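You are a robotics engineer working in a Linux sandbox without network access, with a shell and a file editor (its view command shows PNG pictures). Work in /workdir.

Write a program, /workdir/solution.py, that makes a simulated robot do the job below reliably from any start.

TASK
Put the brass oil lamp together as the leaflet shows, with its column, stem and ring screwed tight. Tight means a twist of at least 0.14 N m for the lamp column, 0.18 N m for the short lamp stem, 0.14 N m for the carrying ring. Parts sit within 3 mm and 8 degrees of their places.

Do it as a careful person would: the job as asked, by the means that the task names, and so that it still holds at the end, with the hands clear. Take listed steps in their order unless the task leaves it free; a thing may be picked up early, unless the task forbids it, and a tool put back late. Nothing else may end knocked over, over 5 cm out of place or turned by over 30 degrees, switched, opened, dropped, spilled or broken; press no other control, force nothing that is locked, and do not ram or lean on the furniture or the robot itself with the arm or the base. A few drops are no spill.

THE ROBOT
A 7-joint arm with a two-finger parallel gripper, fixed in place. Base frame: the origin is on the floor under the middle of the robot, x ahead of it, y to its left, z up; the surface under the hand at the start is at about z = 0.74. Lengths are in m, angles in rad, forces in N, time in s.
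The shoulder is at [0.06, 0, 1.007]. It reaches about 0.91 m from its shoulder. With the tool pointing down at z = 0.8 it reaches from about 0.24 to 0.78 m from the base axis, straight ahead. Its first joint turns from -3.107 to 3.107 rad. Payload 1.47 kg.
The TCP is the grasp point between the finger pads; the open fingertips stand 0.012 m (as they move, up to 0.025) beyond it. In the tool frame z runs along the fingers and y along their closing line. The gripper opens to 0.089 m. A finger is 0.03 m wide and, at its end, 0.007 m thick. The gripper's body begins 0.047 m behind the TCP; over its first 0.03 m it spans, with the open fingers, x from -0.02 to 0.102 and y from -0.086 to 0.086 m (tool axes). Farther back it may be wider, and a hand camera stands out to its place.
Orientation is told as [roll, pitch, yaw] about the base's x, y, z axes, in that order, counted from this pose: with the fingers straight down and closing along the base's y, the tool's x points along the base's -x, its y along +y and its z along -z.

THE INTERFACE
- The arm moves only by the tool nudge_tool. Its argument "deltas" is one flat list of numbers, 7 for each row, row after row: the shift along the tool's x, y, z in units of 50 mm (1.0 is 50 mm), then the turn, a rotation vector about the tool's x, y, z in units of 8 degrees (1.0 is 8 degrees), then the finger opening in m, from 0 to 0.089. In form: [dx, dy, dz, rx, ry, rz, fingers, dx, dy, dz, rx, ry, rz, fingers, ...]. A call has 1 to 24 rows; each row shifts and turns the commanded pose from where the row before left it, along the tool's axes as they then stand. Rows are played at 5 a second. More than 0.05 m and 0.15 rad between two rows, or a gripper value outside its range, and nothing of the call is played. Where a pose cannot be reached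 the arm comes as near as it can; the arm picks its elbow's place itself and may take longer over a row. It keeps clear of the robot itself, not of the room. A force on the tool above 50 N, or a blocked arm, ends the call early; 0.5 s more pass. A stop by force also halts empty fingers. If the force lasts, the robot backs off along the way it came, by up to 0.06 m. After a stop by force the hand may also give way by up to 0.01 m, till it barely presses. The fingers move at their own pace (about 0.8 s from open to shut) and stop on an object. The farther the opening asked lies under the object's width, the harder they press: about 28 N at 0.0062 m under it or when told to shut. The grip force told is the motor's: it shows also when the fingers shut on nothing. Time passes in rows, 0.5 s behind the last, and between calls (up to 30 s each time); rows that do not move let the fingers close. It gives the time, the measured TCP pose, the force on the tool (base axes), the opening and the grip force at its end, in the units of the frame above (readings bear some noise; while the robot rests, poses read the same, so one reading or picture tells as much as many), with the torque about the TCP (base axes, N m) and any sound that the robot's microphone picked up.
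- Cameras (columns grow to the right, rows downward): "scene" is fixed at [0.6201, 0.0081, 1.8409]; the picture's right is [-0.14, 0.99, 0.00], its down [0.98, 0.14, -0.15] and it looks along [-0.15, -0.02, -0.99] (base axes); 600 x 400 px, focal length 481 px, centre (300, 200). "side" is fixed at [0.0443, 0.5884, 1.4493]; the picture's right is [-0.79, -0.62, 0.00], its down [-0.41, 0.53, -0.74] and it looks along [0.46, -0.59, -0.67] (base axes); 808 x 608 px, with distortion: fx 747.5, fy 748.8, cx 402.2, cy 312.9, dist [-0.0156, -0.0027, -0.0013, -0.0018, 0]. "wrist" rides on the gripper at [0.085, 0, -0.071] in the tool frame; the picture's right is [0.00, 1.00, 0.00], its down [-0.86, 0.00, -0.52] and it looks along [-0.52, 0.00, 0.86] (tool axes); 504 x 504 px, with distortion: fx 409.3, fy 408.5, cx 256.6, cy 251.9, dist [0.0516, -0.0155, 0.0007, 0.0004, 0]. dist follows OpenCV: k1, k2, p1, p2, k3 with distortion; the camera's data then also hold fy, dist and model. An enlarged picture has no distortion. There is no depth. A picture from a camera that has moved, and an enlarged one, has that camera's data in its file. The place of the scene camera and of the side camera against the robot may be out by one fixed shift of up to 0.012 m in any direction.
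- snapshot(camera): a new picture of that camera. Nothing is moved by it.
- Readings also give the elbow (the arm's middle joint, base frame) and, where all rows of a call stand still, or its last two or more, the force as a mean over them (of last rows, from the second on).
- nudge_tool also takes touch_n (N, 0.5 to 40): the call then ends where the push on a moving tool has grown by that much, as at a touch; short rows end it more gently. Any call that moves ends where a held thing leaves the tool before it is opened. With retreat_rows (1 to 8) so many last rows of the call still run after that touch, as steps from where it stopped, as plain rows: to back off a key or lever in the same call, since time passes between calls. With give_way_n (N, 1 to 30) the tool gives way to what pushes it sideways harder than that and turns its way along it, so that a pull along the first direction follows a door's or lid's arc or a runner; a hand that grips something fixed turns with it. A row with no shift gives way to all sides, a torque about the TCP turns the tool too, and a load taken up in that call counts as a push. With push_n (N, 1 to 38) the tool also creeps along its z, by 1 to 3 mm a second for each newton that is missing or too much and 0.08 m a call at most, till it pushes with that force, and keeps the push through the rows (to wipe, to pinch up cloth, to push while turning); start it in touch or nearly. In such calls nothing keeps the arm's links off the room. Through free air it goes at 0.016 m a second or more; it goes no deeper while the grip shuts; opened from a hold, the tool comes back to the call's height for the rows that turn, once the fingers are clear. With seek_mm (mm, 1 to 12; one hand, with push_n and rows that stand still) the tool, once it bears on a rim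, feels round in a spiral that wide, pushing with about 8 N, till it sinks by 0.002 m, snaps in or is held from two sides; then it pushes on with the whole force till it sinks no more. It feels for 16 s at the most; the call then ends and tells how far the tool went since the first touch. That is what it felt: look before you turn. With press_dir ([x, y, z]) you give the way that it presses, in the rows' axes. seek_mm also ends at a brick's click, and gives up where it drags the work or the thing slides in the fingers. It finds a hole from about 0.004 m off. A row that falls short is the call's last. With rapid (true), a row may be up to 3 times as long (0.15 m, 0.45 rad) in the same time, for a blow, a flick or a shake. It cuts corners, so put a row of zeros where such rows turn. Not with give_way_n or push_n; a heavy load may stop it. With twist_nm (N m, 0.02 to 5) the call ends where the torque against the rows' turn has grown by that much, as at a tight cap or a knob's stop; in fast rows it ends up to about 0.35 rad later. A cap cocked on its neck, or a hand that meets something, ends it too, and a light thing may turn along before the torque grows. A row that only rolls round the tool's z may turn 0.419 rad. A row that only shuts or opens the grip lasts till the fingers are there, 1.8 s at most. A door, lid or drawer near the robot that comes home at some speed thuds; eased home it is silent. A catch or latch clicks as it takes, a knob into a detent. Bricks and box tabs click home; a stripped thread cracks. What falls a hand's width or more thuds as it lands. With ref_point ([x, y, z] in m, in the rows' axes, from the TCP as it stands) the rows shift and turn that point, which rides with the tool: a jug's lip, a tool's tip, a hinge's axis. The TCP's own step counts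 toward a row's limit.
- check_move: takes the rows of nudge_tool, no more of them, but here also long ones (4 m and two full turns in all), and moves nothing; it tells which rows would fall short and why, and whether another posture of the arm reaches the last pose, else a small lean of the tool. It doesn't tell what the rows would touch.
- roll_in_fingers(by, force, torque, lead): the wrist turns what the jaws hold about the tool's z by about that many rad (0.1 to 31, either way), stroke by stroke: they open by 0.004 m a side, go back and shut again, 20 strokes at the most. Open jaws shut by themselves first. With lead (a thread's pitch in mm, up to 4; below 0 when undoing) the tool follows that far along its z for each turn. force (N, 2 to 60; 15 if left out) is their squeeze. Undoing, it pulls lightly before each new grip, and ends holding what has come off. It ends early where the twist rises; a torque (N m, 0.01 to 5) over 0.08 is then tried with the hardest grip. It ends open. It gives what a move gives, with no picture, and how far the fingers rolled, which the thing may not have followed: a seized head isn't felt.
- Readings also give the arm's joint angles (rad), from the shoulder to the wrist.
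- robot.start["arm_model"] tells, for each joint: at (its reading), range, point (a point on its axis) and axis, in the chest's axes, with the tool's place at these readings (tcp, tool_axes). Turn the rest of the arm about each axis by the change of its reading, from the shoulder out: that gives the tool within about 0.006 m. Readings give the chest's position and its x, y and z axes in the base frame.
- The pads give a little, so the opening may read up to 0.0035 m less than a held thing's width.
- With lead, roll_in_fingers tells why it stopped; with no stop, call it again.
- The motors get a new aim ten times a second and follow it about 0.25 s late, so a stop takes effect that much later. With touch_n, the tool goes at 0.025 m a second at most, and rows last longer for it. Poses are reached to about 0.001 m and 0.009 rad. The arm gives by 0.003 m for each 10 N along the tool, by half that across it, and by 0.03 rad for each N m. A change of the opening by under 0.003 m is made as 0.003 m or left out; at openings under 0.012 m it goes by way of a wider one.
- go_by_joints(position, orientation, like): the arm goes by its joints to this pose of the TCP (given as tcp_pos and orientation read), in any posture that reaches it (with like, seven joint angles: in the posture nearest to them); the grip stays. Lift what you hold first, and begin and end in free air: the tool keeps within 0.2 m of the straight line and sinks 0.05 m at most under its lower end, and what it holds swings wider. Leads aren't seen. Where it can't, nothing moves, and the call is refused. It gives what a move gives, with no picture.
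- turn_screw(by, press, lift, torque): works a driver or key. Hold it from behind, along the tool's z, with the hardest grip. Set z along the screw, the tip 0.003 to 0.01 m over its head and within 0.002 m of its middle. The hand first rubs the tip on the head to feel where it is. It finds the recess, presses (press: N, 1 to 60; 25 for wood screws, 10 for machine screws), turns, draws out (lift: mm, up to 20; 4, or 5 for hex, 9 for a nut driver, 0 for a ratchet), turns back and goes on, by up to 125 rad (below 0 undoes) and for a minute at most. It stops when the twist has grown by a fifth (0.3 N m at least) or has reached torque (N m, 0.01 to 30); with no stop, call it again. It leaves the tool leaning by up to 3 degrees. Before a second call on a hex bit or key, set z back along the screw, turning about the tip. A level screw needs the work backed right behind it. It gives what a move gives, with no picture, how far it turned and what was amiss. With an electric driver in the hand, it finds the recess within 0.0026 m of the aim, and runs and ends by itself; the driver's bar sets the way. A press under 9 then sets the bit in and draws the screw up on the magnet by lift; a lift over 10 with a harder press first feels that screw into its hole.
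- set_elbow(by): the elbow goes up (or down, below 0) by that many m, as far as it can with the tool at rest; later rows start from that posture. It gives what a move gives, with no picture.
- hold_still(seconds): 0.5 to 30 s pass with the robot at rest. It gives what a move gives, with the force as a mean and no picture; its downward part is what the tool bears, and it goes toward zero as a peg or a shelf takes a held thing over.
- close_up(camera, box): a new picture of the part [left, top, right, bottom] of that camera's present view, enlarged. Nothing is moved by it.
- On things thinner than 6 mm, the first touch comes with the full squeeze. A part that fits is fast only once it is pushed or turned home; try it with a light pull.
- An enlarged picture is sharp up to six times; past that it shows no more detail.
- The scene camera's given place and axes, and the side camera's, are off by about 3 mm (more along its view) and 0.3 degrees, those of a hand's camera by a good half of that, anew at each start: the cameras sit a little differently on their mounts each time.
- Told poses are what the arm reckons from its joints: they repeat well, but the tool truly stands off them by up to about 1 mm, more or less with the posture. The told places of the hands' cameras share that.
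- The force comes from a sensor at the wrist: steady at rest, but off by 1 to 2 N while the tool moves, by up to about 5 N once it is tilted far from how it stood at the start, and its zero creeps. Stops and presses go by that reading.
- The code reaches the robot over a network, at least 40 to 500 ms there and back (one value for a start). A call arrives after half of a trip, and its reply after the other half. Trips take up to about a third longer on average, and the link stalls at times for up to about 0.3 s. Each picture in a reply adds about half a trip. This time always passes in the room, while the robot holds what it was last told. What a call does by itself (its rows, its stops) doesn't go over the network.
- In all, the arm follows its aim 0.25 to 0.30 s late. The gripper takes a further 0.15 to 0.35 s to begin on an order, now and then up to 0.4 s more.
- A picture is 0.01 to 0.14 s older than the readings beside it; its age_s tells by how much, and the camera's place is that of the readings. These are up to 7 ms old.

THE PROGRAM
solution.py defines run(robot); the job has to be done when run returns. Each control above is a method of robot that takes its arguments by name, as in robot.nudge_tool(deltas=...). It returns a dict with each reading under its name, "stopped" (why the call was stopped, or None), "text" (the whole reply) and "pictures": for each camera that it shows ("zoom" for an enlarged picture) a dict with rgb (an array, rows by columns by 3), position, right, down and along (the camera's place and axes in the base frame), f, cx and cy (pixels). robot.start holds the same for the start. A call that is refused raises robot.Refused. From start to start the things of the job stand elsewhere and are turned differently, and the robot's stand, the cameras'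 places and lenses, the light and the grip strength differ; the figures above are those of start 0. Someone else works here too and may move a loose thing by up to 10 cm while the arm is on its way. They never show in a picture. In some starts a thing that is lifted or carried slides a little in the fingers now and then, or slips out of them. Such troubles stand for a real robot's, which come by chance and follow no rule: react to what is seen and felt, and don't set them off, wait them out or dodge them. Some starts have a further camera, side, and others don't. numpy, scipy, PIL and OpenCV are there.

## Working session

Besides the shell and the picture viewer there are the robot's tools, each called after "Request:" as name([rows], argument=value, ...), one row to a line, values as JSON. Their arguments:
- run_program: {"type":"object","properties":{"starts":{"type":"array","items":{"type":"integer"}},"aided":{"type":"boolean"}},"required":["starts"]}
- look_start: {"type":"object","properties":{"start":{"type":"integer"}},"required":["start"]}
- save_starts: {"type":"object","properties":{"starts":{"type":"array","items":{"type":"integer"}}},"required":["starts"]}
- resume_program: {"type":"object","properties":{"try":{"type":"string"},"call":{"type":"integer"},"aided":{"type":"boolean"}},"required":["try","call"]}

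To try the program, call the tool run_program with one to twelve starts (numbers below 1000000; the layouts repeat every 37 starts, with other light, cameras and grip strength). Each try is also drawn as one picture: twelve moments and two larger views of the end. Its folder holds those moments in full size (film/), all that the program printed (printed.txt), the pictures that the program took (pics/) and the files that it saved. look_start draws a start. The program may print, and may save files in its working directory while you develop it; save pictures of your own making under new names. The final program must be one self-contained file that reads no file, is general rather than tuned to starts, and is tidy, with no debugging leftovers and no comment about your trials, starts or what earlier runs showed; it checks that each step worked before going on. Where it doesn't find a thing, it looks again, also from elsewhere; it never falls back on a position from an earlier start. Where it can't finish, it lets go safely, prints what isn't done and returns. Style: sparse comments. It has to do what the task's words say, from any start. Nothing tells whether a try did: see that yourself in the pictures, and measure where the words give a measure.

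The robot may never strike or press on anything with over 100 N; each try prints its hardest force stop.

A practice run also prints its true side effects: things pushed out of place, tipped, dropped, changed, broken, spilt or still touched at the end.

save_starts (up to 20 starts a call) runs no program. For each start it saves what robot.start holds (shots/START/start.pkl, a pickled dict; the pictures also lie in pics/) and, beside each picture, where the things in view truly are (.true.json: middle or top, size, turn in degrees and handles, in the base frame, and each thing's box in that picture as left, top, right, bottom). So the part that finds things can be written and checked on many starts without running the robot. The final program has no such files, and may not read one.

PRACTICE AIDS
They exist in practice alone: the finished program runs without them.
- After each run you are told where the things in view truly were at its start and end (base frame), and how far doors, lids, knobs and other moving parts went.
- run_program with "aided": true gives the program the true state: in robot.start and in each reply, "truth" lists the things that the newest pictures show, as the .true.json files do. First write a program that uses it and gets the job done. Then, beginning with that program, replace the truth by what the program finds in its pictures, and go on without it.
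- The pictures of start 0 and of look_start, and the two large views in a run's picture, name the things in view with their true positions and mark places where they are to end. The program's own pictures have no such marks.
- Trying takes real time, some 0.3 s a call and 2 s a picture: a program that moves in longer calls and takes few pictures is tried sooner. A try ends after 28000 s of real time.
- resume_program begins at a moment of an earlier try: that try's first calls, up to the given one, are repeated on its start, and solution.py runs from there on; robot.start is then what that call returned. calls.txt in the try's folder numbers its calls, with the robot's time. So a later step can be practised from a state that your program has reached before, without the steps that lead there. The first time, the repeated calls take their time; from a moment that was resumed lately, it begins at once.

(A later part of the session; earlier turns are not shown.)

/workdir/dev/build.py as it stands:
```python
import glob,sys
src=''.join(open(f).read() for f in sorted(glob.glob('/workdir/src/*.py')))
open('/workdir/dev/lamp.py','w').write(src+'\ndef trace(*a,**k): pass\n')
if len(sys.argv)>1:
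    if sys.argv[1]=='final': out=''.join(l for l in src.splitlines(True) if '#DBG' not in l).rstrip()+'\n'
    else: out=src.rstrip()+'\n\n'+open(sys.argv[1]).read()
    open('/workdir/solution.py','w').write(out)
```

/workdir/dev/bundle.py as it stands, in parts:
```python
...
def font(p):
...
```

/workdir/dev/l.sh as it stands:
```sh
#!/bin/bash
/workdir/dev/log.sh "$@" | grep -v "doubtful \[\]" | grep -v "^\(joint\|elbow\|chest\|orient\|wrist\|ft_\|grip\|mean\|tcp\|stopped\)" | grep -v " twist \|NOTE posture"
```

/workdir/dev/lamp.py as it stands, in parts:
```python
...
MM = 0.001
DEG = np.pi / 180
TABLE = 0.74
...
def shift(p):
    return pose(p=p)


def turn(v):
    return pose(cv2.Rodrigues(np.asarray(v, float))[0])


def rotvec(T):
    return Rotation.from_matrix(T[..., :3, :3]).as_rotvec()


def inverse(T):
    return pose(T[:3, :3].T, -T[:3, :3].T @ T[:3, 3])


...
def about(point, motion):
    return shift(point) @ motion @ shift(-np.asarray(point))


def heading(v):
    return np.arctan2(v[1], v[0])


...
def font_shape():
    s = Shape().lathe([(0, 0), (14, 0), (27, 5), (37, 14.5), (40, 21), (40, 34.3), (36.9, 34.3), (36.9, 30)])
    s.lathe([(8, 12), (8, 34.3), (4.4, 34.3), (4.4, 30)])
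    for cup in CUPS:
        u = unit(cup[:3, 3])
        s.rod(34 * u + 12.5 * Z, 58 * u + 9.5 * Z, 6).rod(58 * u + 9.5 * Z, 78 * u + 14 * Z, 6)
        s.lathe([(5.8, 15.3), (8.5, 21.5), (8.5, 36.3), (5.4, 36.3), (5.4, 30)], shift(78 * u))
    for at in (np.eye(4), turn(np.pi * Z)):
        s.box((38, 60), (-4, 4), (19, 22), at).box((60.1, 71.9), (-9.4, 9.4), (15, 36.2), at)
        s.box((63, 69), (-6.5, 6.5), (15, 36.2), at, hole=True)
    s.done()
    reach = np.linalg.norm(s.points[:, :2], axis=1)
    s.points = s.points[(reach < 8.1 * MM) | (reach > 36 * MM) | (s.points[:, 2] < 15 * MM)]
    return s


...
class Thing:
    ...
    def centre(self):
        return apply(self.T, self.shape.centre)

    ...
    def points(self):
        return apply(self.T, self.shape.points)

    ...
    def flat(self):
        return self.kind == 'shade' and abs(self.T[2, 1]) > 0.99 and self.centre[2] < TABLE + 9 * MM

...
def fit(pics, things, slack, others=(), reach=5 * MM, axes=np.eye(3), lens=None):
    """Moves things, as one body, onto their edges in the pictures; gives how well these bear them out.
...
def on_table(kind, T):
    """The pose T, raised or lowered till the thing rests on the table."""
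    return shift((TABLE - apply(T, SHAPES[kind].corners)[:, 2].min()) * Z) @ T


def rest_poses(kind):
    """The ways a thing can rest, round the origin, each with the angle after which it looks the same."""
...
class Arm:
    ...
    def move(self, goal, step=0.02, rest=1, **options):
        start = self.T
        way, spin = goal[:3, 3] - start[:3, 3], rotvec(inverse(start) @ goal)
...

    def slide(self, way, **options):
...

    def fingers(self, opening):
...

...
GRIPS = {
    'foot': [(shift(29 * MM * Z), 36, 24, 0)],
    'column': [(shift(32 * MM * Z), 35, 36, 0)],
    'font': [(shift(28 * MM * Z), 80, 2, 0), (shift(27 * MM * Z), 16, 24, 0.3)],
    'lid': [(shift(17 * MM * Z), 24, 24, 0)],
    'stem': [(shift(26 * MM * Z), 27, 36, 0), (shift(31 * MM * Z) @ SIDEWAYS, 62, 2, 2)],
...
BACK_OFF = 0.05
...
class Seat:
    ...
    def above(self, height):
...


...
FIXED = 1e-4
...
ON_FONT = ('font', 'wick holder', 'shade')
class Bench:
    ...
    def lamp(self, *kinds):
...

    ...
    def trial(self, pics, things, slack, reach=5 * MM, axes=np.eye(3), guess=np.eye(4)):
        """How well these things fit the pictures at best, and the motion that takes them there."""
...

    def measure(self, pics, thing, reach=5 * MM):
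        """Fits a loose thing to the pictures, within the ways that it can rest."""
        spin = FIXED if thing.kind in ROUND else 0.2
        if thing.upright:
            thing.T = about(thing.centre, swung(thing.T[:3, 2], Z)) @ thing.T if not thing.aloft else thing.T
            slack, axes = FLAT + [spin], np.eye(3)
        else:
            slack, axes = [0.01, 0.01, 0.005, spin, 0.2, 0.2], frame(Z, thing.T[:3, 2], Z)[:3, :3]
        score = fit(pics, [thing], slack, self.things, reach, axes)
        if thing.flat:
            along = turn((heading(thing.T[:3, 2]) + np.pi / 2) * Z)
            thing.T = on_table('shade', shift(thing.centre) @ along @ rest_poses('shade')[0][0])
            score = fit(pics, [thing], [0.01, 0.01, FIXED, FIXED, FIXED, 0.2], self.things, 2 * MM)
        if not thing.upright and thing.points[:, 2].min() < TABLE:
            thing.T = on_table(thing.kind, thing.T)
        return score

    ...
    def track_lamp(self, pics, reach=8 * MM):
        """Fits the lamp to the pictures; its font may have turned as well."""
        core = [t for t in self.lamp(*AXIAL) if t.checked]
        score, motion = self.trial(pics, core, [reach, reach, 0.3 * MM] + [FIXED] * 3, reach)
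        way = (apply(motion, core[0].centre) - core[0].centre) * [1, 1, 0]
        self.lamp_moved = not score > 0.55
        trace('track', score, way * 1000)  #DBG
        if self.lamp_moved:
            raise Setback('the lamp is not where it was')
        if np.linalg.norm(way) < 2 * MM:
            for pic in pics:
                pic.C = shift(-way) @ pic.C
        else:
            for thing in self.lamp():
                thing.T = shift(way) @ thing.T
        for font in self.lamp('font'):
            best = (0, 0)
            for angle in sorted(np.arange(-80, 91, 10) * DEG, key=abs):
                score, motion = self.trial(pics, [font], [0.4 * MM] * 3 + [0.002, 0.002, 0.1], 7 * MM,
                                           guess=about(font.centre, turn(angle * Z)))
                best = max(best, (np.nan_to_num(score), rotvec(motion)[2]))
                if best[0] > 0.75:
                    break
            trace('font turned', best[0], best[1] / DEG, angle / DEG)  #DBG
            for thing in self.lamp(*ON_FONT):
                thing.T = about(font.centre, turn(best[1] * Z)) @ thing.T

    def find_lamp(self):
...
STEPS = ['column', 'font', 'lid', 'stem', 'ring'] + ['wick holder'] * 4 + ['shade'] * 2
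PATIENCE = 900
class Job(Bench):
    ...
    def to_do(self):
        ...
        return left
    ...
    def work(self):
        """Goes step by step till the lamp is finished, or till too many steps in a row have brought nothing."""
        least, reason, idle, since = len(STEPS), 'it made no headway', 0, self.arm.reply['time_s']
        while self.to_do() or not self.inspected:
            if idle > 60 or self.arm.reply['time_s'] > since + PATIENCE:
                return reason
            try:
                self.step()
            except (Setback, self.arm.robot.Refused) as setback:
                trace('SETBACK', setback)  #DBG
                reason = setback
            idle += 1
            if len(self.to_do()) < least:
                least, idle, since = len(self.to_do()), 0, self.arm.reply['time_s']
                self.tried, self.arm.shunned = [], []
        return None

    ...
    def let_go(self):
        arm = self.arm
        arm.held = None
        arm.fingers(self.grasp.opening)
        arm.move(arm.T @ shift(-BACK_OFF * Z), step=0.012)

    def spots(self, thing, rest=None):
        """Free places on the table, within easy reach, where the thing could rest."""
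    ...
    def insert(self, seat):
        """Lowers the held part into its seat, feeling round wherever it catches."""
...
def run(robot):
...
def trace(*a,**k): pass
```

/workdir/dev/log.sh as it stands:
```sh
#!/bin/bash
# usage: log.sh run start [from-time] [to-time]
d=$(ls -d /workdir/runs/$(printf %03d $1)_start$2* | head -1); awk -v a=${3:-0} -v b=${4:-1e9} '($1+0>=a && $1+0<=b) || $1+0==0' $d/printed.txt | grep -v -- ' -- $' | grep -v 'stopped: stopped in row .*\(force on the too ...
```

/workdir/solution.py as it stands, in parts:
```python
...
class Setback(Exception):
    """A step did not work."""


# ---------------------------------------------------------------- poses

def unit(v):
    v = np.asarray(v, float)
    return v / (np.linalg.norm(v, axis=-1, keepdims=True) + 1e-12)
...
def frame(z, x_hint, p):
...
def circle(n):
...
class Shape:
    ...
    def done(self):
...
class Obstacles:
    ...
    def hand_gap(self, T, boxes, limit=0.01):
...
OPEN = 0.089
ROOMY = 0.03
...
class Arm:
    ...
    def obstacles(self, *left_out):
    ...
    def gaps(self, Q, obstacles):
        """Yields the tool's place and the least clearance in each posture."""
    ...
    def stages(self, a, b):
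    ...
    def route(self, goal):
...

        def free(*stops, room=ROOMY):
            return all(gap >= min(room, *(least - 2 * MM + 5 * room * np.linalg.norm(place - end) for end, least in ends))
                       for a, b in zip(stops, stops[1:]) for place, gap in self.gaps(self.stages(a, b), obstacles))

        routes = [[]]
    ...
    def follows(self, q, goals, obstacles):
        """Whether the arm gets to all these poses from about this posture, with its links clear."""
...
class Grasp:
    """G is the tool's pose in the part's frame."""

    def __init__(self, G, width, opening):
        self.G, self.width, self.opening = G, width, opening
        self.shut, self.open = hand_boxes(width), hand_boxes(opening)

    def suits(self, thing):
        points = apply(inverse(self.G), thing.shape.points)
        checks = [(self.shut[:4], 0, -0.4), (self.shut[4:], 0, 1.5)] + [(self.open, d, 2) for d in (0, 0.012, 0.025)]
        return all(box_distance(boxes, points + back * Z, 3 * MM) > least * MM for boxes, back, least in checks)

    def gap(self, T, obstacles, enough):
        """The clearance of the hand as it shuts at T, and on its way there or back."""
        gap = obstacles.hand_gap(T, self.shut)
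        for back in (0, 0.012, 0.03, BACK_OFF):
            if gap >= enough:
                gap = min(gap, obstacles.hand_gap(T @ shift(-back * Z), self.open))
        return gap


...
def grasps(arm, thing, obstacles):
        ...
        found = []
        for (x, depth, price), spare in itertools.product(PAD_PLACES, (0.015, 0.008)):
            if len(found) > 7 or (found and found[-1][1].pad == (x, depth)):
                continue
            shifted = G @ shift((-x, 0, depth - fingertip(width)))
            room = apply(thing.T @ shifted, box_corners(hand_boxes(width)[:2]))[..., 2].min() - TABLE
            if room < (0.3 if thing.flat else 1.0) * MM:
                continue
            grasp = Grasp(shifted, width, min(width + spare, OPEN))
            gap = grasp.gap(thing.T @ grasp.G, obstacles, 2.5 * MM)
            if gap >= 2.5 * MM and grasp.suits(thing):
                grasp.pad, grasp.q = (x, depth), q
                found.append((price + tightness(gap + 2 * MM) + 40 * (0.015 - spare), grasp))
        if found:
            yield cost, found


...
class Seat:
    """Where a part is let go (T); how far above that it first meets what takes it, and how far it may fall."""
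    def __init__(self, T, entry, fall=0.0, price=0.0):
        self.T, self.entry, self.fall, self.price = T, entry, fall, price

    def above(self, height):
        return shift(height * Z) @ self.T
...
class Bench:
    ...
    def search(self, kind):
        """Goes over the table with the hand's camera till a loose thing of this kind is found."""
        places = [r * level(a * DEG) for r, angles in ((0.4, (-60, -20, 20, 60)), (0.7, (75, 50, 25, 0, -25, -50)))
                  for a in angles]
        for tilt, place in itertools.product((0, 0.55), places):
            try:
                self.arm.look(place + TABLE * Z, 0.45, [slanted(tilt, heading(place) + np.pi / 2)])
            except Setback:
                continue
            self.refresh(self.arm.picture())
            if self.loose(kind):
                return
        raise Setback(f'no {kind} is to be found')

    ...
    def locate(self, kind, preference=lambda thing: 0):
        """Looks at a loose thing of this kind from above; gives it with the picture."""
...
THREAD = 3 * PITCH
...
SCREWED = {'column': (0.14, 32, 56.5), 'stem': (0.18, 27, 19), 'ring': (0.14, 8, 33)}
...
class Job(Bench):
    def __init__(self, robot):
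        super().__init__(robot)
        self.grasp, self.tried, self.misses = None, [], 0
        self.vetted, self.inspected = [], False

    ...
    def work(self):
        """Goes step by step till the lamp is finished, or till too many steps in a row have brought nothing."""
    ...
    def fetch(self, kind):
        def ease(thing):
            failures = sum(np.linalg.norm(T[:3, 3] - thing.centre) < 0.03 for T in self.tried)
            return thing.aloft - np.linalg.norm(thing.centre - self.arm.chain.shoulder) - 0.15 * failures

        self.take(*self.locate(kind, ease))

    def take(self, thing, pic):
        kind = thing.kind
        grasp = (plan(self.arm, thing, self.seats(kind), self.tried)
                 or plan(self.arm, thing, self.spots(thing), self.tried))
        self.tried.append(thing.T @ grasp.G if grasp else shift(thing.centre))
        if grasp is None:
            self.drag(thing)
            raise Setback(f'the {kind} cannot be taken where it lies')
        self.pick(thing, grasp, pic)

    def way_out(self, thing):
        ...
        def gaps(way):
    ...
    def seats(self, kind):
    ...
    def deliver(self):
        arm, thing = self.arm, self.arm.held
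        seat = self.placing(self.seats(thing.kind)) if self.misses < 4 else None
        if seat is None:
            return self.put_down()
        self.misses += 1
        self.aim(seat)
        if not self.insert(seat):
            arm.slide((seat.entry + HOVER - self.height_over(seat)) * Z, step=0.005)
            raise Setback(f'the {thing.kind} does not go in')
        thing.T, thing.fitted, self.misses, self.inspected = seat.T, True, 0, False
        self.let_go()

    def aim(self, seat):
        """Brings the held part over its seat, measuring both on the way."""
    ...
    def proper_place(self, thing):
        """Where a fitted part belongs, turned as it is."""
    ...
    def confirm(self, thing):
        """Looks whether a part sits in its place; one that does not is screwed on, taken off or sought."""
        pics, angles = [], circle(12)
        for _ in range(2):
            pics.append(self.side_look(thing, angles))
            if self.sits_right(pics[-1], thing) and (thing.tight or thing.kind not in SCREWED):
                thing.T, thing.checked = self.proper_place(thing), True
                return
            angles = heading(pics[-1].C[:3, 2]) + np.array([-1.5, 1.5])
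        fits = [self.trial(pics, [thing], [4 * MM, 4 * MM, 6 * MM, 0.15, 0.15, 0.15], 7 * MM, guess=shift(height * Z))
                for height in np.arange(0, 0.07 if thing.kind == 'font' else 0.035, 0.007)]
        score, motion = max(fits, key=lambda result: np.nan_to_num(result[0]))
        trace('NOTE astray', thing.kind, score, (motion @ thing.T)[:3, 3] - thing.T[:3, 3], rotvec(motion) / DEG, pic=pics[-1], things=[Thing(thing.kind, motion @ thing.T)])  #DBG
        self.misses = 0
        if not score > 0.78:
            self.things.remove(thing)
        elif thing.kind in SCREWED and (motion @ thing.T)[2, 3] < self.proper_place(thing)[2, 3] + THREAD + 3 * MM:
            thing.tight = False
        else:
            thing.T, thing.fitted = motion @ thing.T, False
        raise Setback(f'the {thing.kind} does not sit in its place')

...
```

```bash
cd /workdir && python3 - <<'E'
import re
def sub(f,a,b,n=1):
    s=open(f).read(); assert s.count(a)>=1,(f,a); assert n!=1 or s.count(a)==1,(f,a,s.count(a)); open(f,'w').write(s.replace(a,b))
A,B,C,D,Ee,F=['src/%s.py'%x for x in ('a_geom','b_vision','c_find','d_arm','e_plan','f_job')]
sub(A,"""    s.points = s.points[(reach < 8.1 * MM) | (reach > 36 * MM) | (s.points[:, 2] < 15 * MM)]
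""","""    s.points[(reach > 8.1 * MM) & (reach < 36 * MM) & (s.points[:, 2] > 24 * MM), 2] = 24 * MM  # room in the bowl
""")
sub(Ee,"(shift(27 * MM * Z), 16, 24, 0.3)","(shift(31.5 * MM * Z), 16, 24, 0.3)")
sub(A,"self.centre[2] < TABLE + 9 * MM","self.centre[2] < TABLE + 4 * MM")
sub(F,"""        if thing.flat:
            along = turn((heading(thing.T[:3, 2]) + np.pi / 2) * Z)
            thing.T = on_table('shade', shift(thing.centre) @ along @ rest_poses('shade')[0][0])
            score = fit(pics, [thing], [0.01, 0.01, FIXED, FIXED, FIXED, 0.2], self.things, 2 * MM)
""","""        if thing.kind == 'shade' and abs(thing.T[2, 1]) > 0.99 and thing.centre[2] < TABLE + 9 * MM:
            along = turn((heading(thing.T[:3, 2]) + np.pi / 2) * Z)
            laid = on_table('shade', shift(thing.centre) @ along @ rest_poses('shade')[0][0]) @ inverse(thing.T)
            as_laid, motion = self.trial(pics, [thing], [0.01, 0.01, FIXED, FIXED, FIXED, 0.2], 2 * MM, guess=laid)
            if not as_laid < score - 0.06:
                thing.T, score = motion @ thing.T, as_laid
""")
sub(F,"""        arm.fingers(self.grasp.opening)
        arm.move(arm.T @ shift(-BACK_OFF * Z), step=0.012)
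""","""        arm.fingers(self.grasp.opening)
        arm.slide(4 * MM * Z, rest=0)
        arm.move(arm.T @ shift(-BACK_OFF * Z), step=0.012)
""")
sub(F,"""        for font in self.lamp('font'):
            best = (0, 0)
            for angle in sorted(np.arange(-80, 91, 10) * DEG, key=abs):
                score, motion = self.trial(pics, [font], [0.4 * MM] * 3 + [0.002, 0.002, 0.1], 7 * MM,
                                           guess=about(font.centre, turn(angle * Z)))
                best = max(best, (np.nan_to_num(score), rotvec(motion)[2]))
                if best[0] > 0.75:
                    break
            trace('font turned', best[0], best[1] / DEG, angle / DEG)  #DBG
            for thing in self.lamp(*ON_FONT):
                thing.T = about(font.centre, turn(best[1] * Z)) @ thing.T
""","""        for part in self.lamp('font', 'ring'):
            best = (0.55, 0)
            for angle in sorted(np.arange(-80, 91, 10) * DEG, key=abs):
                score, motion = self.trial(pics, [part], [0.4 * MM] * 3 + [0.002, 0.002, 0.1], 7 * MM,
                                           guess=about(part.centre, turn(angle * Z)))
                best = max(best, (np.nan_to_num(score), rotvec(motion)[2]))
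                if best[0] > 0.75:
                    break
            trace(part.kind, 'turned', best[0], best[1] / DEG, angle / DEG)  #DBG
            for thing in self.lamp(*ON_FONT) if part.kind == 'font' else [part]:
                thing.T = about(part.centre, turn(best[1] * Z)) @ thing.T
""")
sub(F,'"""Fits the lamp to the pictures; its font may have turned as well."""','"""Fits the lamp to the pictures; its font and its ring may have turned as well."""')
E
python3 - <<'E'
import sys; sys.path.insert(0,'/workdir/dev')
import subprocess; subprocess.run(['python3','/workdir/dev/build.py'])
from lamp import *
T=rest_poses('shade')[0][0]; print(Thing('shade',T).centre-TABLE*Z, T[2,1])
E
```

```text
[0.         0.         0.00239804] 0.9996573249755573
```

```bash
cd /workdir && cat > dev/sub.py <<'E'
def sub(f,a,b,n=1):
    s=open(f).read(); assert s.count(a)>=1,(f,a); assert n!=1 or s.count(a)==1,(f,a,s.count(a)); open(f,'w').write(s.replace(a,b))
A,B,C,D,P,F=['/workdir/src/%s.py'%x for x in ('a_geom','b_vision','c_find','d_arm','e_plan','f_job')]
E
cd dev && python3 - <<'E'
from sub import *
sub(A,'''    """A step did not work."""

''','''    """A step did not work."""


class Missing(Setback):
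    """A part is nowhere on the table."""

''')
sub(F,"raise Setback(f'no {kind} is to be found')","raise Missing(f'no {kind} is to be found')")
sub(F,"""        self.take(*self.locate(kind, ease))
""","""        try:
            self.take(*self.locate(kind, ease))
        except Missing:
            self.presume(kind)
            raise

    def presume(self, kind):
        \"\"\"Takes a missing part to have fallen into the seat last aimed at, till a look says otherwise.\"\"\"
        thing = Thing(kind, min(self.seats(kind), key=lambda seat: np.linalg.norm(seat.T[:3, 3] - self.aimed_at)).T)
        thing.fitted, self.misses = True, 1
        self.things.append(thing)
""")
sub(F,"self.vetted, self.inspected = [], False","self.vetted, self.inspected, self.aimed_at = [], False, np.zeros(3)")
sub(F,"""        self.misses += 1
        self.aim(seat)
""","""        self.misses, self.aimed_at = self.misses + 1, seat.T[:3, 3]
        self.aim(seat)
""")
sub(F,"""        fits = [self.trial(pics, [thing], [4 * MM, 4 * MM, 6 * MM, 0.15, 0.15, 0.15], 7 * MM, guess=shift(height * Z))
                for height in np.arange(0, 0.07 if thing.kind == 'font' else 0.035, 0.007)]
""","""        thing.T, slack = self.proper_place(thing), [4 * MM, 4 * MM, 6 * MM, 0.15, 0.15, 0.15]
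        fits = [self.trial(pics, [thing], slack, 7 * MM, guess=shift(height * Z))
                for height in np.arange(0, 0.07 if thing.kind == 'font' else 0.035, 0.007)]
""")
sub(F,"""        elif thing.kind in SCREWED and (motion @ thing.T)[2, 3] < self.proper_place(thing)[2, 3] + THREAD + 3 * MM:
            thing.tight = False
""","""        elif thing.kind in SCREWED and (motion @ thing.T)[2, 3] < thing.T[2, 3] + THREAD + 3 * MM:
            thing.T, thing.tight = shift(max((motion @ thing.T - thing.T)[2, 3], 0) * Z) @ thing.T, False
""")
# tidy
sub(P,'''    """G is the tool's pose in the part's frame."""

    def __init__(self, G, width, opening):
        self.G, self.width, self.opening = G, width, opening
''','''    """G is the tool's pose in the part's frame, pad the grip's place on the pads, and q the arm's posture."""

    def __init__(self, G, width, opening, pad, q):
        self.G, self.width, self.opening, self.pad, self.q = G, width, opening, pad, q
''')
sub(P,"grasp = Grasp(shifted, width, min(width + spare, OPEN))","grasp = Grasp(shifted, width, min(width + spare, OPEN), (x, depth), q)")
sub(P,"                grasp.pad, grasp.q = (x, depth), q\n","")
sub(P,"        self.T, self.entry, self.fall, self.price = T, entry, fall, price\n","        self.T, self.entry, self.fall, self.price = T, entry, fall, price\n        self.q = None\n")
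E
cd .. && python3 dev/build.py final && awk 'length>120 {print FILENAME": "FNR": "length": "$0}' solution.py; python3 -m pyflakes solution.py 2>&1 | head
```

```text
solution.py: 274: 122:         [(0, 0), (2.9, 0), (3.9, 1), (3.9, 12), (7.5, 12), (7.5, 24), (3.2, 26.3), (3.2, 35), (2.3, 37), (0, 37)]).done(),
solution.py: 320: 122:     finger = [(-15, 15, h, h + 7, t - 40, t), (-9, 9, h, h + 13, t - 45, t - 9), (-14, 14, h + 2, h + 18, t - 60, t - 40),
solution.py: 345: 122:             limit = (np.linalg.norm(np.maximum(out[:, close], 0), axis=0) + np.minimum(most[close], 0)).min(initial=limit)
solution.py: 883: 122:             return all(gap >= min(room, *(least - 2 * MM + 5 * room * np.linalg.norm(place - end) for end, least in ends))
solution.py: 1612: 123:                 ways.append((np.minimum(left - 0.045, 0).sum() - 0.2 * max(out - 0.55, 0) + 0.02 * (way @ direction), way))
solution.py: 1629: 121:             return (all(obstacles.hand_gap(T, boxes[4:]) > 6 * MM and obstacles.hand_gap(T, boxes[:4]) > 0 for T in path)
solution.py: 1760: 124:             seats = [Seat(font @ slot @ shift(19.7 * MM * Z) @ turn(a * Z), 16.5 * MM) for slot in SLOTS for a in circle(2)]
solution.py: 1761: 122:         return [seat for seat in seats if all(np.linalg.norm(t.T[:2, 3] - seat.T[:2, 3]) > 0.02 for t in self.lamp(kind))]
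python3.13: No module named pyflakes
```

```bash
cd /workdir/dev && python3 - <<'E'
from sub import *
sub(A,"""        [(0, 0), (2.9, 0), (3.9, 1), (3.9, 12), (7.5, 12), (7.5, 24), (3.2, 26.3), (3.2, 35), (2.3, 37), (0, 37)]).done(),""",
"""        [(0, 0), (2.9, 0), (3.9, 1), (3.9, 12), (7.5, 12), (7.5, 24), (3.2, 26.3), (3.2, 35), (2.3, 37),
         (0, 37)]).done(),""")
sub(A,"""    finger = [(-15, 15, h, h + 7, t - 40, t), (-9, 9, h, h + 13, t - 45, t - 9), (-14, 14, h + 2, h + 18, t - 60, t - 40),
              (-8, 8, h, h + 32, t - 75, t - 55), (-8, 8, h, h + 52, t - 100, t - 64)]""",
"""    finger = [(-15, 15, h, h + 7, t - 40, t), (-9, 9, h, h + 13, t - 45, t - 9),
              (-14, 14, h + 2, h + 18, t - 60, t - 40), (-8, 8, h, h + 32, t - 75, t - 55),
              (-8, 8, h, h + 52, t - 100, t - 64)]""")
sub(A,"""            limit = (np.linalg.norm(np.maximum(out[:, close], 0), axis=0) + np.minimum(most[close], 0)).min(initial=limit)
""","""            distances = np.linalg.norm(np.maximum(out[:, close], 0), axis=0) + np.minimum(most[close], 0)
            limit = distances.min(initial=limit)
""")
sub(D,"""        def free(*stops, room=ROOMY):
            return all(gap >= min(room, *(least - 2 * MM + 5 * room * np.linalg.norm(place - end) for end, least in ends))
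                       for a, b in zip(stops, stops[1:]) for place, gap in self.gaps(self.stages(a, b), obstacles))
""","""        def needed(place, room):
            return min(room, *(least - 2 * MM + 5 * room * np.linalg.norm(place - end) for end, least in ends))

        def free(*stops, room=ROOMY):
            return all(gap >= needed(place, room)
                       for a, b in zip(stops, stops[1:]) for place, gap in self.gaps(self.stages(a, b), obstacles))
""")
sub(F,"""                ways.append((np.minimum(left - 0.045, 0).sum() - 0.2 * max(out - 0.55, 0) + 0.02 * (way @ direction), way))
""","""                merit = np.minimum(left - 0.045, 0).sum() - 0.2 * max(out - 0.55, 0) + 0.02 * (way @ direction)
                ways.append((merit, way))
""")
sub(F,"""            return (all(obstacles.hand_gap(T, boxes[4:]) > 6 * MM and obstacles.hand_gap(T, boxes[:4]) > 0 for T in path)
                    and arm.follows(q, path, obstacles))
""","""            return arm.follows(q, path, obstacles) and all(
                obstacles.hand_gap(T, boxes[4:]) > 6 * MM and obstacles.hand_gap(T, boxes[:4]) > 0 for T in path)
""")
sub(F,"""            seats = [Seat(font @ slot @ shift(19.7 * MM * Z) @ turn(a * Z), 16.5 * MM) for slot in SLOTS for a in circle(2)]
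        return [seat for seat in seats if all(np.linalg.norm(t.T[:2, 3] - seat.T[:2, 3]) > 0.02 for t in self.lamp(kind))]
""","""            seats = [Seat(font @ slot @ shift(19.7 * MM * Z) @ turn(a * Z), 16.5 * MM)
                     for slot in SLOTS for a in circle(2)]
        taken = [t.T[:2, 3] for t in self.lamp(kind)]
        return [seat for seat in seats if all(np.linalg.norm(place - seat.T[:2, 3]) > 0.02 for place in taken)]
""")
E
cd .. && python3 dev/build.py final && awk 'length>120 {print FILENAME": "FNR": "length": "$0}' solution.py; python3 dev/build.py dev/dbg.py; cat dev/hook.py dev/resume.txt; ls runs/043_start6 | grep state_ | sort -t_ -k2 -n | tr '\n' ' '; dev/l.sh 43 6 0 130 | cut -c1-200
```

```text
/workdir/runs/034_start7/state_531.pkl
state_0.pkl state_34.pkl state_45.pkl state_61.pkl state_95.pkl state_99.pkl state_110.pkl state_113.pkl state_136.pkl state_146.pkl state_157.pkl state_160.pkl state_183.pkl state_193.pkl state_204.pkl state_217.pkl state_220.pkl state_231.pkl state_234.pkl state_258.pkl state_270.pkl state_273.pkl state_284.pkl state_287.pkl state_311.pkl state_324.pkl state_366.pkl state_369.pkl state_380.pkl state_383.pkl state_407.pkl state_420.pkl state_475.pkl state_478.pkl state_490.pkl state_493.pkl state_505.pkl state_508.pkl state_511.pkl state_534.pkl state_548.pkl state_553.pkl state_564.pkl state_578.pkl state_582.pkl state_593.pkl state_600.pkl state_612.pkl state_625.pkl state_629.pkl state_640.pkl state_652.pkl state_657.pkl state_670.pkl state_673.pkl state_685.pkl state_688.pkl state_715.pkl state_730.pkl state_735.pkl state_743.pkl state_752.pkl state_758.pkl state_764.pkl state_776.pkl state_790.pkl state_793.pkl  11.2 c17 survey; missing [] #1
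 21.2 c22 locate foot 0.9512 [0.476 -0.041 0.76] 0.006929 #2
 46.0 c34 lens 0.9603 [0.951 0.977 0.976 0.956 0.954 0.954] [0.856 -0.424 -2.098] [-0.014 -0.006 0.227] [0.477 -0.04 0.74] [0.013 0.001 0.] [-0.378 0.961 0.4] 
 50.3 c37 locate column 0.9317 [0.373 -0.273 0.762] 84.59 #3
 50.3 c37 plan column 2.783 9 
 56.3 c40 pick column 0.8563 [-0.032 0.064 -0.263] lean 26.23 [-0.004 0.008] 0.035 [-0.555 0.382 -0.195 1.977 0.047 1.246 2.646] #4
 62.0 c43 shut 0.0343 28 [-0.1 -0.3 0.5] [0.667 0.17 0.252] 
 63.8 c45 hold column 0.9926 0.9926 [-0.383 -0.187 0.067] [-0.079 -0.297 0.122] 0.0343 #5
 73.7 c53 hold column 0.942 0.942 [0.101 0.056 0.108] [0.009 0.432 -0.022] 0.0343 #6
 75.3 c56 hold column 0.955 0.955 [0.023 0.041 -0.017] [0.033 -0.002 -0.063] 0.0343 #7
 75.3 c56 target 0.7894 [-0.486 0.176 0.059] [-0. 0.001 -0.] [-0.318 0.895 0.035 1.278 0.288 1.972 0.298] #8
 80.5 c59 sink True 0.1245 [0.4 -0.6 -3.7] [-0.07 -0.12 -0.08] 
```

```bash
cd /workdir && cat > dev/faults3.py <<'E'
# practice only: exercises find_lamp, the hub grip, presume and give_up
def _faults3():
    pick, insert, once = Job.pick, Job.insert, set()
    GRIPS['font'] = GRIPS['font'][1:]
    def first(key):
        if key in once: return False
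        once.add(key); return True
    def picked(self, thing, *a):
        pick(self, thing, *a)
        if thing.kind in ('column', 'stem') and first(thing.kind):
            way = np.array([0.05, 0.07, 0]) if thing.kind == 'column' else np.array([0.03, -0.04, 0])
            trace('NOTE test: lamp believed off', way)
            for t in self.lamp(): t.T = shift(way) @ t.T
        if thing.kind == 'wick holder' and len(self.lamp('wick holder')) == 1:
            trace('NOTE test: give up'); globals()['PATIENCE'] = 0
    def inserting(self, seat):
        if self.arm.held.kind == 'lid' and first('lid'):
            trace('NOTE test: drop over the seat')
            self.arm.move(seat.above(seat.entry - 4 * MM) @ self.grasp.G, step=0.005)
            self.arm.robot.nudge_tool(deltas=[0, 0, 0, 0, 0, 0, 0.04] * 2)
            self.arm.fingers(0)
        return insert(self, seat)
    Job.pick, Job.insert = picked, inserting
_run2 = run
def run(robot):
    _faults3()
    return _run2(robot)
E
cat dev/dbg.py dev/faults3.py > dev/dbgf3.py; python3 dev/build.py dev/dbgf3.py
```

```text
(no output)
```

Request:
run_program(starts=[6], aided=true)

```text
start 6: the program ran to its end; ended at 592 s after 432 calls; force stops 0; side effects: none; picture: runs/044_start6/film.png
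truly, at the start (base frame, m): lamp foot middle [0.477, -0.04, 0.762], turned -90.0 degrees; four-beaked oil font middle [0.4, 0.183, 0.758], turned -109.0 degrees; wick holder middle [0.535, 0.325, 0.758], turned -2.0 degrees; wick holder middle [0.674, 0.147, 0.758], turned 74.0 degrees; wick holder middle [0.654, -0.042, 0.758], turned -16.0 degrees; wick holder middle [0.628, 0.123, 0.758], turned -55.0 degrees; font lid middle [0.419, 0.434, 0.75], turned 48.0 degrees; lamp shade middle [0.447, -0.211, 0.793], turned -91.0 degrees; lamp shade middle [0.446, -0.301, 0.793], turned -91.0 degrees; lamp column middle [0.373, -0.273, 0.761], turned 179.0 degrees; short lamp stem middle [0.622, -0.416, 0.754], turned -145.0 degrees; carrying ring middle [0.531, -0.513, 0.748], turned -46.0 degrees; wick block middle [0.59, 0.23, 0.749], turned -90.0 degrees
truly, at the end (base frame, m): lamp foot middle [0.477, -0.04, 0.762], turned -90.0 degrees; four-beaked oil font middle [0.477, -0.04, 0.85], turned -100.0 degrees; wick holder middle [0.541, 0.006, 0.875], turned -42.0 degrees; wick holder middle [0.674, 0.147, 0.758], turned 74.0 degrees; wick holder middle [0.654, -0.042, 0.758], turned -16.0 degrees; wick holder middle [0.493, 0.124, 0.758], turned -55.0 degrees; font lid middle [0.476, -0.04, 0.876], turned -26.0 degrees; lamp shade middle [0.448, -0.211, 0.793], turned -91.0 degrees; lamp shade middle [0.446, -0.301, 0.793], turned -91.0 degrees; lamp column middle [0.477, -0.04, 0.835], turned -46.0 degrees; short lamp stem middle [0.477, -0.04, 0.917], turned -124.0 degrees; carrying ring middle [0.477, -0.04, 0.969], turned -40.0 degrees; wick block middle [0.59, 0.23, 0.749], turned -90.0 degrees; leaflet middle [0.796, -0.125, 0.873], turned -88.0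 degrees; shade block middle [0.447, -0.256, 0.751], turned -91.0 degrees
 529.5 c378 twist 0.04 0.039 [0.14 0.06 0.09] [1.1 1.5 3. ] [477.4 -40.6 993.3] 0.0075 -2.613 
 530.7 c379 twist 0.04 0.036 [ 0.26 -0.09  0.11] [1.  1.5 2.9] [477.5 -40.6 993.3] 0.0075 -2.574 
 532.0 c380 twist 0.04 0.043 [ 0.22 -0.08  0.12] [0.5 1.5 2.9] [477.5 -40.6 993.3] 0.0075 -2.534 
 533.2 c381 twist 0.04 0.036 [ 0.21 -0.08  0.19] [-0.6  0.8  3.1] [477.6 -40.6 993.3] 0.0075 -2.498 
 533.2 c381 NOTE tight ring True 0.189 0.19 4 
 537.4 c384 -- 
 538.8 c387 track 0.8479 [-0.946 -0.967 -0.   ] 
 538.8 c387 font turned 0.8524 -0.1309 0 
 538.8 c387 ring turned 0.8798 1.898 0 
 538.8 c387 sits ring 0.8938 [-0.444  0.175 -0.123] [ 0.172  0.203 -0.149] #64
 538.8 c387 -- 
 541.8 c390 locate wick holder 0.9244 [0.535 0.326 0.759] 0.02365 #65
 541.8 c390 plan wick holder 1.331 13 
 545.6 c393 pick wick holder 0.989 [-0.125 -0.225 -0.447] lean 0.1172 [0.    0.008] 0.015 [ 0.579  0.51   0.024  1.765 -0.017  0.867 -2.005] #66
 550.8 c396 shut 0.015 28 [ 0.1 -0.6 -0.2] [-0.486 -0.118  0.345] 
 552.6 c398 hold wick holder 0.9038 0.9038 [-0.393  0.033  0.154] [-0.126 -0.363 -0.   ] 0.015 #67
 552.6 c398 -- 
 554.3 c401 hold wick holder 0.9303 0.9303 [-0.167  0.011  0.183] [-0.015  0.112  0.   ] 0.015 #68
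 556.0 c404 hold wick holder 0.919 0.919 [-0.105  0.018  0.122] [-0.038  0.116  0.   ] 0.015 #69
 556.0 c404 target 0.9134 [-1.048 -0.134 -0.333] [-0.096  0.013 -0.026] [ 0.044  0.093 -0.031  2.075  0.007  0.972 -1.904] #70
 562.0 c407 sink False -0.2727 [ 0.1 -0.4  0.4] [0.05 0.02 0.  ] 
 566.2 c410 -- 
 569.6 c415 track 0.8584 [-1.449 -0.257 -0.   ] 
 569.6 c415 font turned 0.8432 0.03718 0 
 569.6 c415 ring turned 0.9018 0.9978 0 
 569.6 c415 sits wick holder 0.9356 [1.705 0.598 0.564] [ 0.196 -0.306  0.007] #71
 569.6 c415 -- 
 572.0 c418 locate wick holder 0.9026 [0.628 0.123 0.759] 0.01269 #72
 572.0 c418 plan wick holder 1.29 13 
 575.7 c421 pick wick holder 0.8714 [-0.222 -0.081  0.135] lean 0.189 [0.    0.008] 0.015 [ 0.192  0.529  0.028  1.735 -0.017  0.881 -1.607] #73
 580.8 c424 shut 0.015 27.5 [ 0.2 -0.6  0. ] [-0.105  0.9    0.114] 
 582.6 c426 hold wick holder 0.9237 0.9237 [-0.102  0.088  0.533] [-0.079 -0.28   0.   ] 0.015 #74
 582.6 c426 NOTE test: give up 
 588.0 c429 stopped: stopped in row 9: the force on the tool changed by as much as was asked; the commanded pos [-0.1 -0.3  0.2] [0.05 0.02 0.  ] 
 588.0 c429 put down wick holder [0.493 0.124 0.758] 
Not done: wick holder, wick holder, wick holder, shade, shade; the lamp is not where it was.
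```

```bash
cd /workdir && dev/l.sh 44 6 60 460 | cut -c1-200
```

```text
 61.7 c45 hold column 0.9817 0.9817 [-0.565 -0.095 0.181] [-0.141 -0.313 0.219] 0.034 #5
 61.7 c45 NOTE test: lamp believed off [0.05 0.07 0.] 
 71.1 c53 hold column 0.9487 0.9487 [0.126 -0.019 0.205] [-0.062 0.834 0.111] 0.034 #6
 72.7 c56 hold column 0.9624 0.9624 [-0.012 0.005 0.006] [0.007 -0.002 -0.013] 0.034 #7
 72.7 c56 target 0.1344 [-1.548 0.272 0.169] [-0. 0. -0.] [-0.272 0.745 -0.059 1.576 0.724 1.686 0.545] #8
 74.4 c57 SETBACK the lamp is not where it was 
 78.1 c61 track 0.175 [12.65 -0.865 0.] 
 93.8 c77 track 0.8725 [1.298 0.818 0.] 
 96.7 c80 hold column 0.9596 0.9596 [-0.082 0.04 0.235] [0.017 0.523 -0.031] 0.034 #9
 98.3 c83 hold column 0.9556 0.9556 [-0.057 -0.031 0.086] [-0.002 0.117 0.007] 0.034 #10
 98.3 c83 target 0.7882 [0.168 0.529 -0.115] [-0. 0.001 0.] [-0.335 0.922 0.065 1.25 0.271 1.995 0.307] #11
 103.4 c86 sink True 0.08265 [0. -1.5 -2.1] [-0.04 -0.14 -0.09] 
 169.8 c123 NOTE tight column True 0.199 0.22 6 
 176.4 c130 track 0.87 [0.393 0.942 0.] 
 176.4 c130 sits column 0.9272 [0.342 0.349 0.571] [0.024 -0.086 -0.] #12
 179.5 c133 locate font 0.8932 [0.4 0.183 0.758] 0.02933 #13
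 179.5 c133 plan font 2.124 13 
 185.0 c136 pick font 0.8572 [0.218 0.078 0.223] lean 0.1522 [0. 0.005] 0.016 [0.471 -0.066 0.023 2.517 0.003 0.691 -1.532] #14
 190.2 c139 shut 0.018 27.6 [0.5 0.2 0.] [-0.291 0.005 -0.498] 
 192.1 c141 hold font 0.8996 0.8996 [0.167 0.001 0.358] [0.041 -0.054 -0.017] 0.018 #15
 195.9 c145 hold font 0.9072 0.9072 [-0.041 -0.027 0.1] [0.007 -0.029 0.011] 0.018 #16
 198.4 c148 hold font 0.8975 0.8975 [0.011 -0.007 -0.009] [0.064 0.028 -0.023] 0.018 #17
 198.4 c148 target 0.8126 [0.626 0.945 0.14] [-0. -0. -0.] [-0.075 -0.169 -0.023 2.239 -0.007 1.061 -2.443] #18
 204.5 c151 sink False 52.94 [-0.2 -0.3 -3.6] [0.04 -0.04 0.01] 
 209.9 c152 sink True -0.5583 [-0.5 -0.2 -2.1] [0.04 -0.03 0.] 
 215.6 c158 track 0.811 [0.54 0.418 -0.] 
 215.6 c158 font turned 0.8491 0.07542 0 
 215.6 c158 sits font 0.8672 [0.434 0.108 -0.562] [0.049 -0.09 0.001] #19
 219.0 c161 locate lid 0.9326 [0.419 0.435 0.75] 0.02376 #20
 219.0 c161 plan lid 0.626 0 
 223.1 c164 pick lid 0.9813 [-0.008 -0.089 -0.08] lean 0.2038 [0. 0.008] 0.024 [0.873 0.482 0.009 1.824 -0.01 0.838 -1.731] #21
 228.3 c167 shut 0.0231 27.8 [0.3 0.2 0.2] [0.001 -0.039 -0.1] 
 230.1 c169 hold lid 0.9496 0.9496 [-0.153 0.112 0.108] [-0.053 -0.13 -0.] 0.0231 #22
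 232.2 c172 hold lid 0.9667 0.9667 [-0.085 0.005 0.06] [-0.006 -0.004 0.] 0.0231 #23
 233.8 c175 hold lid 0.9563 0.9563 [0.001 0.013 0.005] [-0.007 -0.004 0.] 0.0231 #24
 233.8 c175 target 0.8072 [1.152 0.836 -0.2] [-0. 0.003 -0.] [-0.08 -0.141 -0.014 2.267 -0.005 1.019 -1.662] #25
 233.8 c175 NOTE test: drop over the seat 
 239.0 c178 DROP time_s: 239.0
 239.0 c178 SETBACK the lid slipped out of the fingers 
 247.7 c189 survey; missing ['lid'] #26
 273.2 c206 doubtful [('wick holder', 0.56, array([0.627, 0.123, 0.758])), ('wick holder', 0.51, array([0.628, 0.124, 0.759]))] #34
 292.6 c224 doubtful [('wick holder', 0.58, array([0.628, 0.122, 0.758])), ('wick holder', 0.52, array([0.627, 0.124, 0.759]))] #43
 299.1 c230 SETBACK no lid is to be found 
 301.5 c233 track 0.7983 [0.634 1.263 0.] 
 301.5 c233 font turned 0.8354 -0.1506 0 
 301.5 c233 sits lid 0.9633 [-0.182 -0.129 -0.045] [0.032 -0.012 0.] #47
 306.6 c237 locate stem 0.9603 [0.622 -0.416 0.754] 88.14 #48
 306.6 c237 plan stem 1.788 4 
 310.4 c240 pick stem 0.9516 [0.125 0.067 -0.475] lean 7.994 [-0.004 0.011] 0.027 [-0.607 0.864 -0.023 1.234 -0.047 0.915 0.436] #49
 315.7 c243 shut 0.0269 28.2 [-0.5 -1.1 1.5] [-0.779 0.36 -0.318] 
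 317.5 c245 hold stem 0.8983 0.8983 [-0.021 0.164 -0.163] [0.073 0.264 -0.401] 0.0269 #50
 317.5 c245 NOTE test: lamp believed off [0.03 -0.04 0.] 
 320.7 c249 hold stem 0.8404 0.8404 [-0.084 -0.004 0.078] [0.017 -0.08 -0.096] 0.0269 #51
 322.9 c252 hold stem 0.8459 0.8459 [-0.016 0.003 0.016] [0.007 -0.017 -0.035] 0.0269 #52
 322.9 c252 target 0.2907 [0.633 2.658 -0.441] [0. 0. -0.] [-0.641 0.803 0.035 1.388 0.805 2.105 0.668] #53
 325.6 c253 SETBACK the lamp is not where it was 
 332.1 c257 track 0.8614 [-1.591 -0.409 0.] 
 332.1 c257 font turned 0.841 0.03421 0 
 337.1 c260 hold stem 0.8373 0.8373 [0.04 0.01 0.003] [0.007 -0.028 -0.025] 0.0269 #54
 340.1 c263 hold stem 0.8439 0.8439 [0.004 0.011 0.001] [0.005 0.016 -0.019] 0.0269 #55
 340.1 c263 target 0.7194 [-1.629 -0.702 -0.122] [-0. 0. -0.] [-0.583 0.649 0.007 1.644 0.817 2.019 0.602] #56
 346.2 c266 sink True 0.2236 [-0.2 -0.3 0.9] [-0.12 0.03 -0.12] 
 413.1 c303 NOTE tight stem True 0.233 0.31 6 
 418.7 c309 track 0.8748 [-1.915 -0.256 -0.] 
 418.7 c309 font turned 0.8118 -9.92 -10 
 418.7 c309 sits stem 0.8873 [0.522 -0.042 0.034] [-0.076 0.002 0.] #57
 422.4 c312 locate ring 0.8907 [0.532 -0.513 0.749] 97.32 #58
 422.4 c312 plan ring 4.208 13 
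 425.6 c315 pick ring 0.9692 [-0.1 -0.014 -0.192] lean 4.088 [-0.011 0.004] 0.0475 [-0.836 1.124 0.002 0.726 -0.052 1.344 1.552] #59
 431.5 c318 shut 0.0479 28 [0.1 -0.2 0.1] [0.115 0.113 -0.201] 
 433.3 c320 hold ring 0.9353 0.9353 [-0.297 -0.19 -0.095] [0.195 0.569 0.138] 0.0479 #60
 438.8 c325 hold ring 0.9319 0.9319 [-0.239 0.009 0.01] [0.118 0.185 0.103] 0.0479 #61
 440.4 c328 hold ring 0.9291 0.9291 [-0.026 -0.007 0.043] [0.13 -0.054 0.032] 0.0479 #62
 440.4 c328 target 0.8157 [-1.038 -1.34 -0.106] [-0. 0. 0.] [0.436 0.97 -0.197 1.157 -0.871 2.501 2.279] #63
 445.9 c331 sink True 0.4796 [0.4 1.1 1.1] [0.02 -0.12 -0.22] 
Not done: wick holder, wick holder, wick holder, shade, shade; the lamp is not where it was.
```

```bash
cd /workdir/dev && python3 - <<'E'
from sub import *
sub(P,"(shift(31.5 * MM * Z), 16, 24, 0.3)","(shift(31.5 * MM * Z), 17, 24, 0.3)")
sub(F,"""        least, reason, idle, since = len(STEPS), 'it made no headway', 0, self.arm.reply['time_s']
        while self.to_do() or not self.inspected:
            if idle > 60 or self.arm.reply['time_s'] > since + PATIENCE:
                return reason
""","""        least, reason, idle, since = len(STEPS), None, 0, self.arm.reply['time_s']
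        while self.to_do() or not self.inspected:
            if idle > 60 or self.arm.reply['time_s'] > since + PATIENCE:
                return reason or 'it made no headway'
""")
sub(F,"""                least, idle, since = len(self.to_do()), 0, self.arm.reply['time_s']
""","""                least, reason, idle, since = len(self.to_do()), None, 0, self.arm.reply['time_s']
""")
E
cd .. && python3 dev/build.py dev/dbg.py
```

```text
(no output)
```

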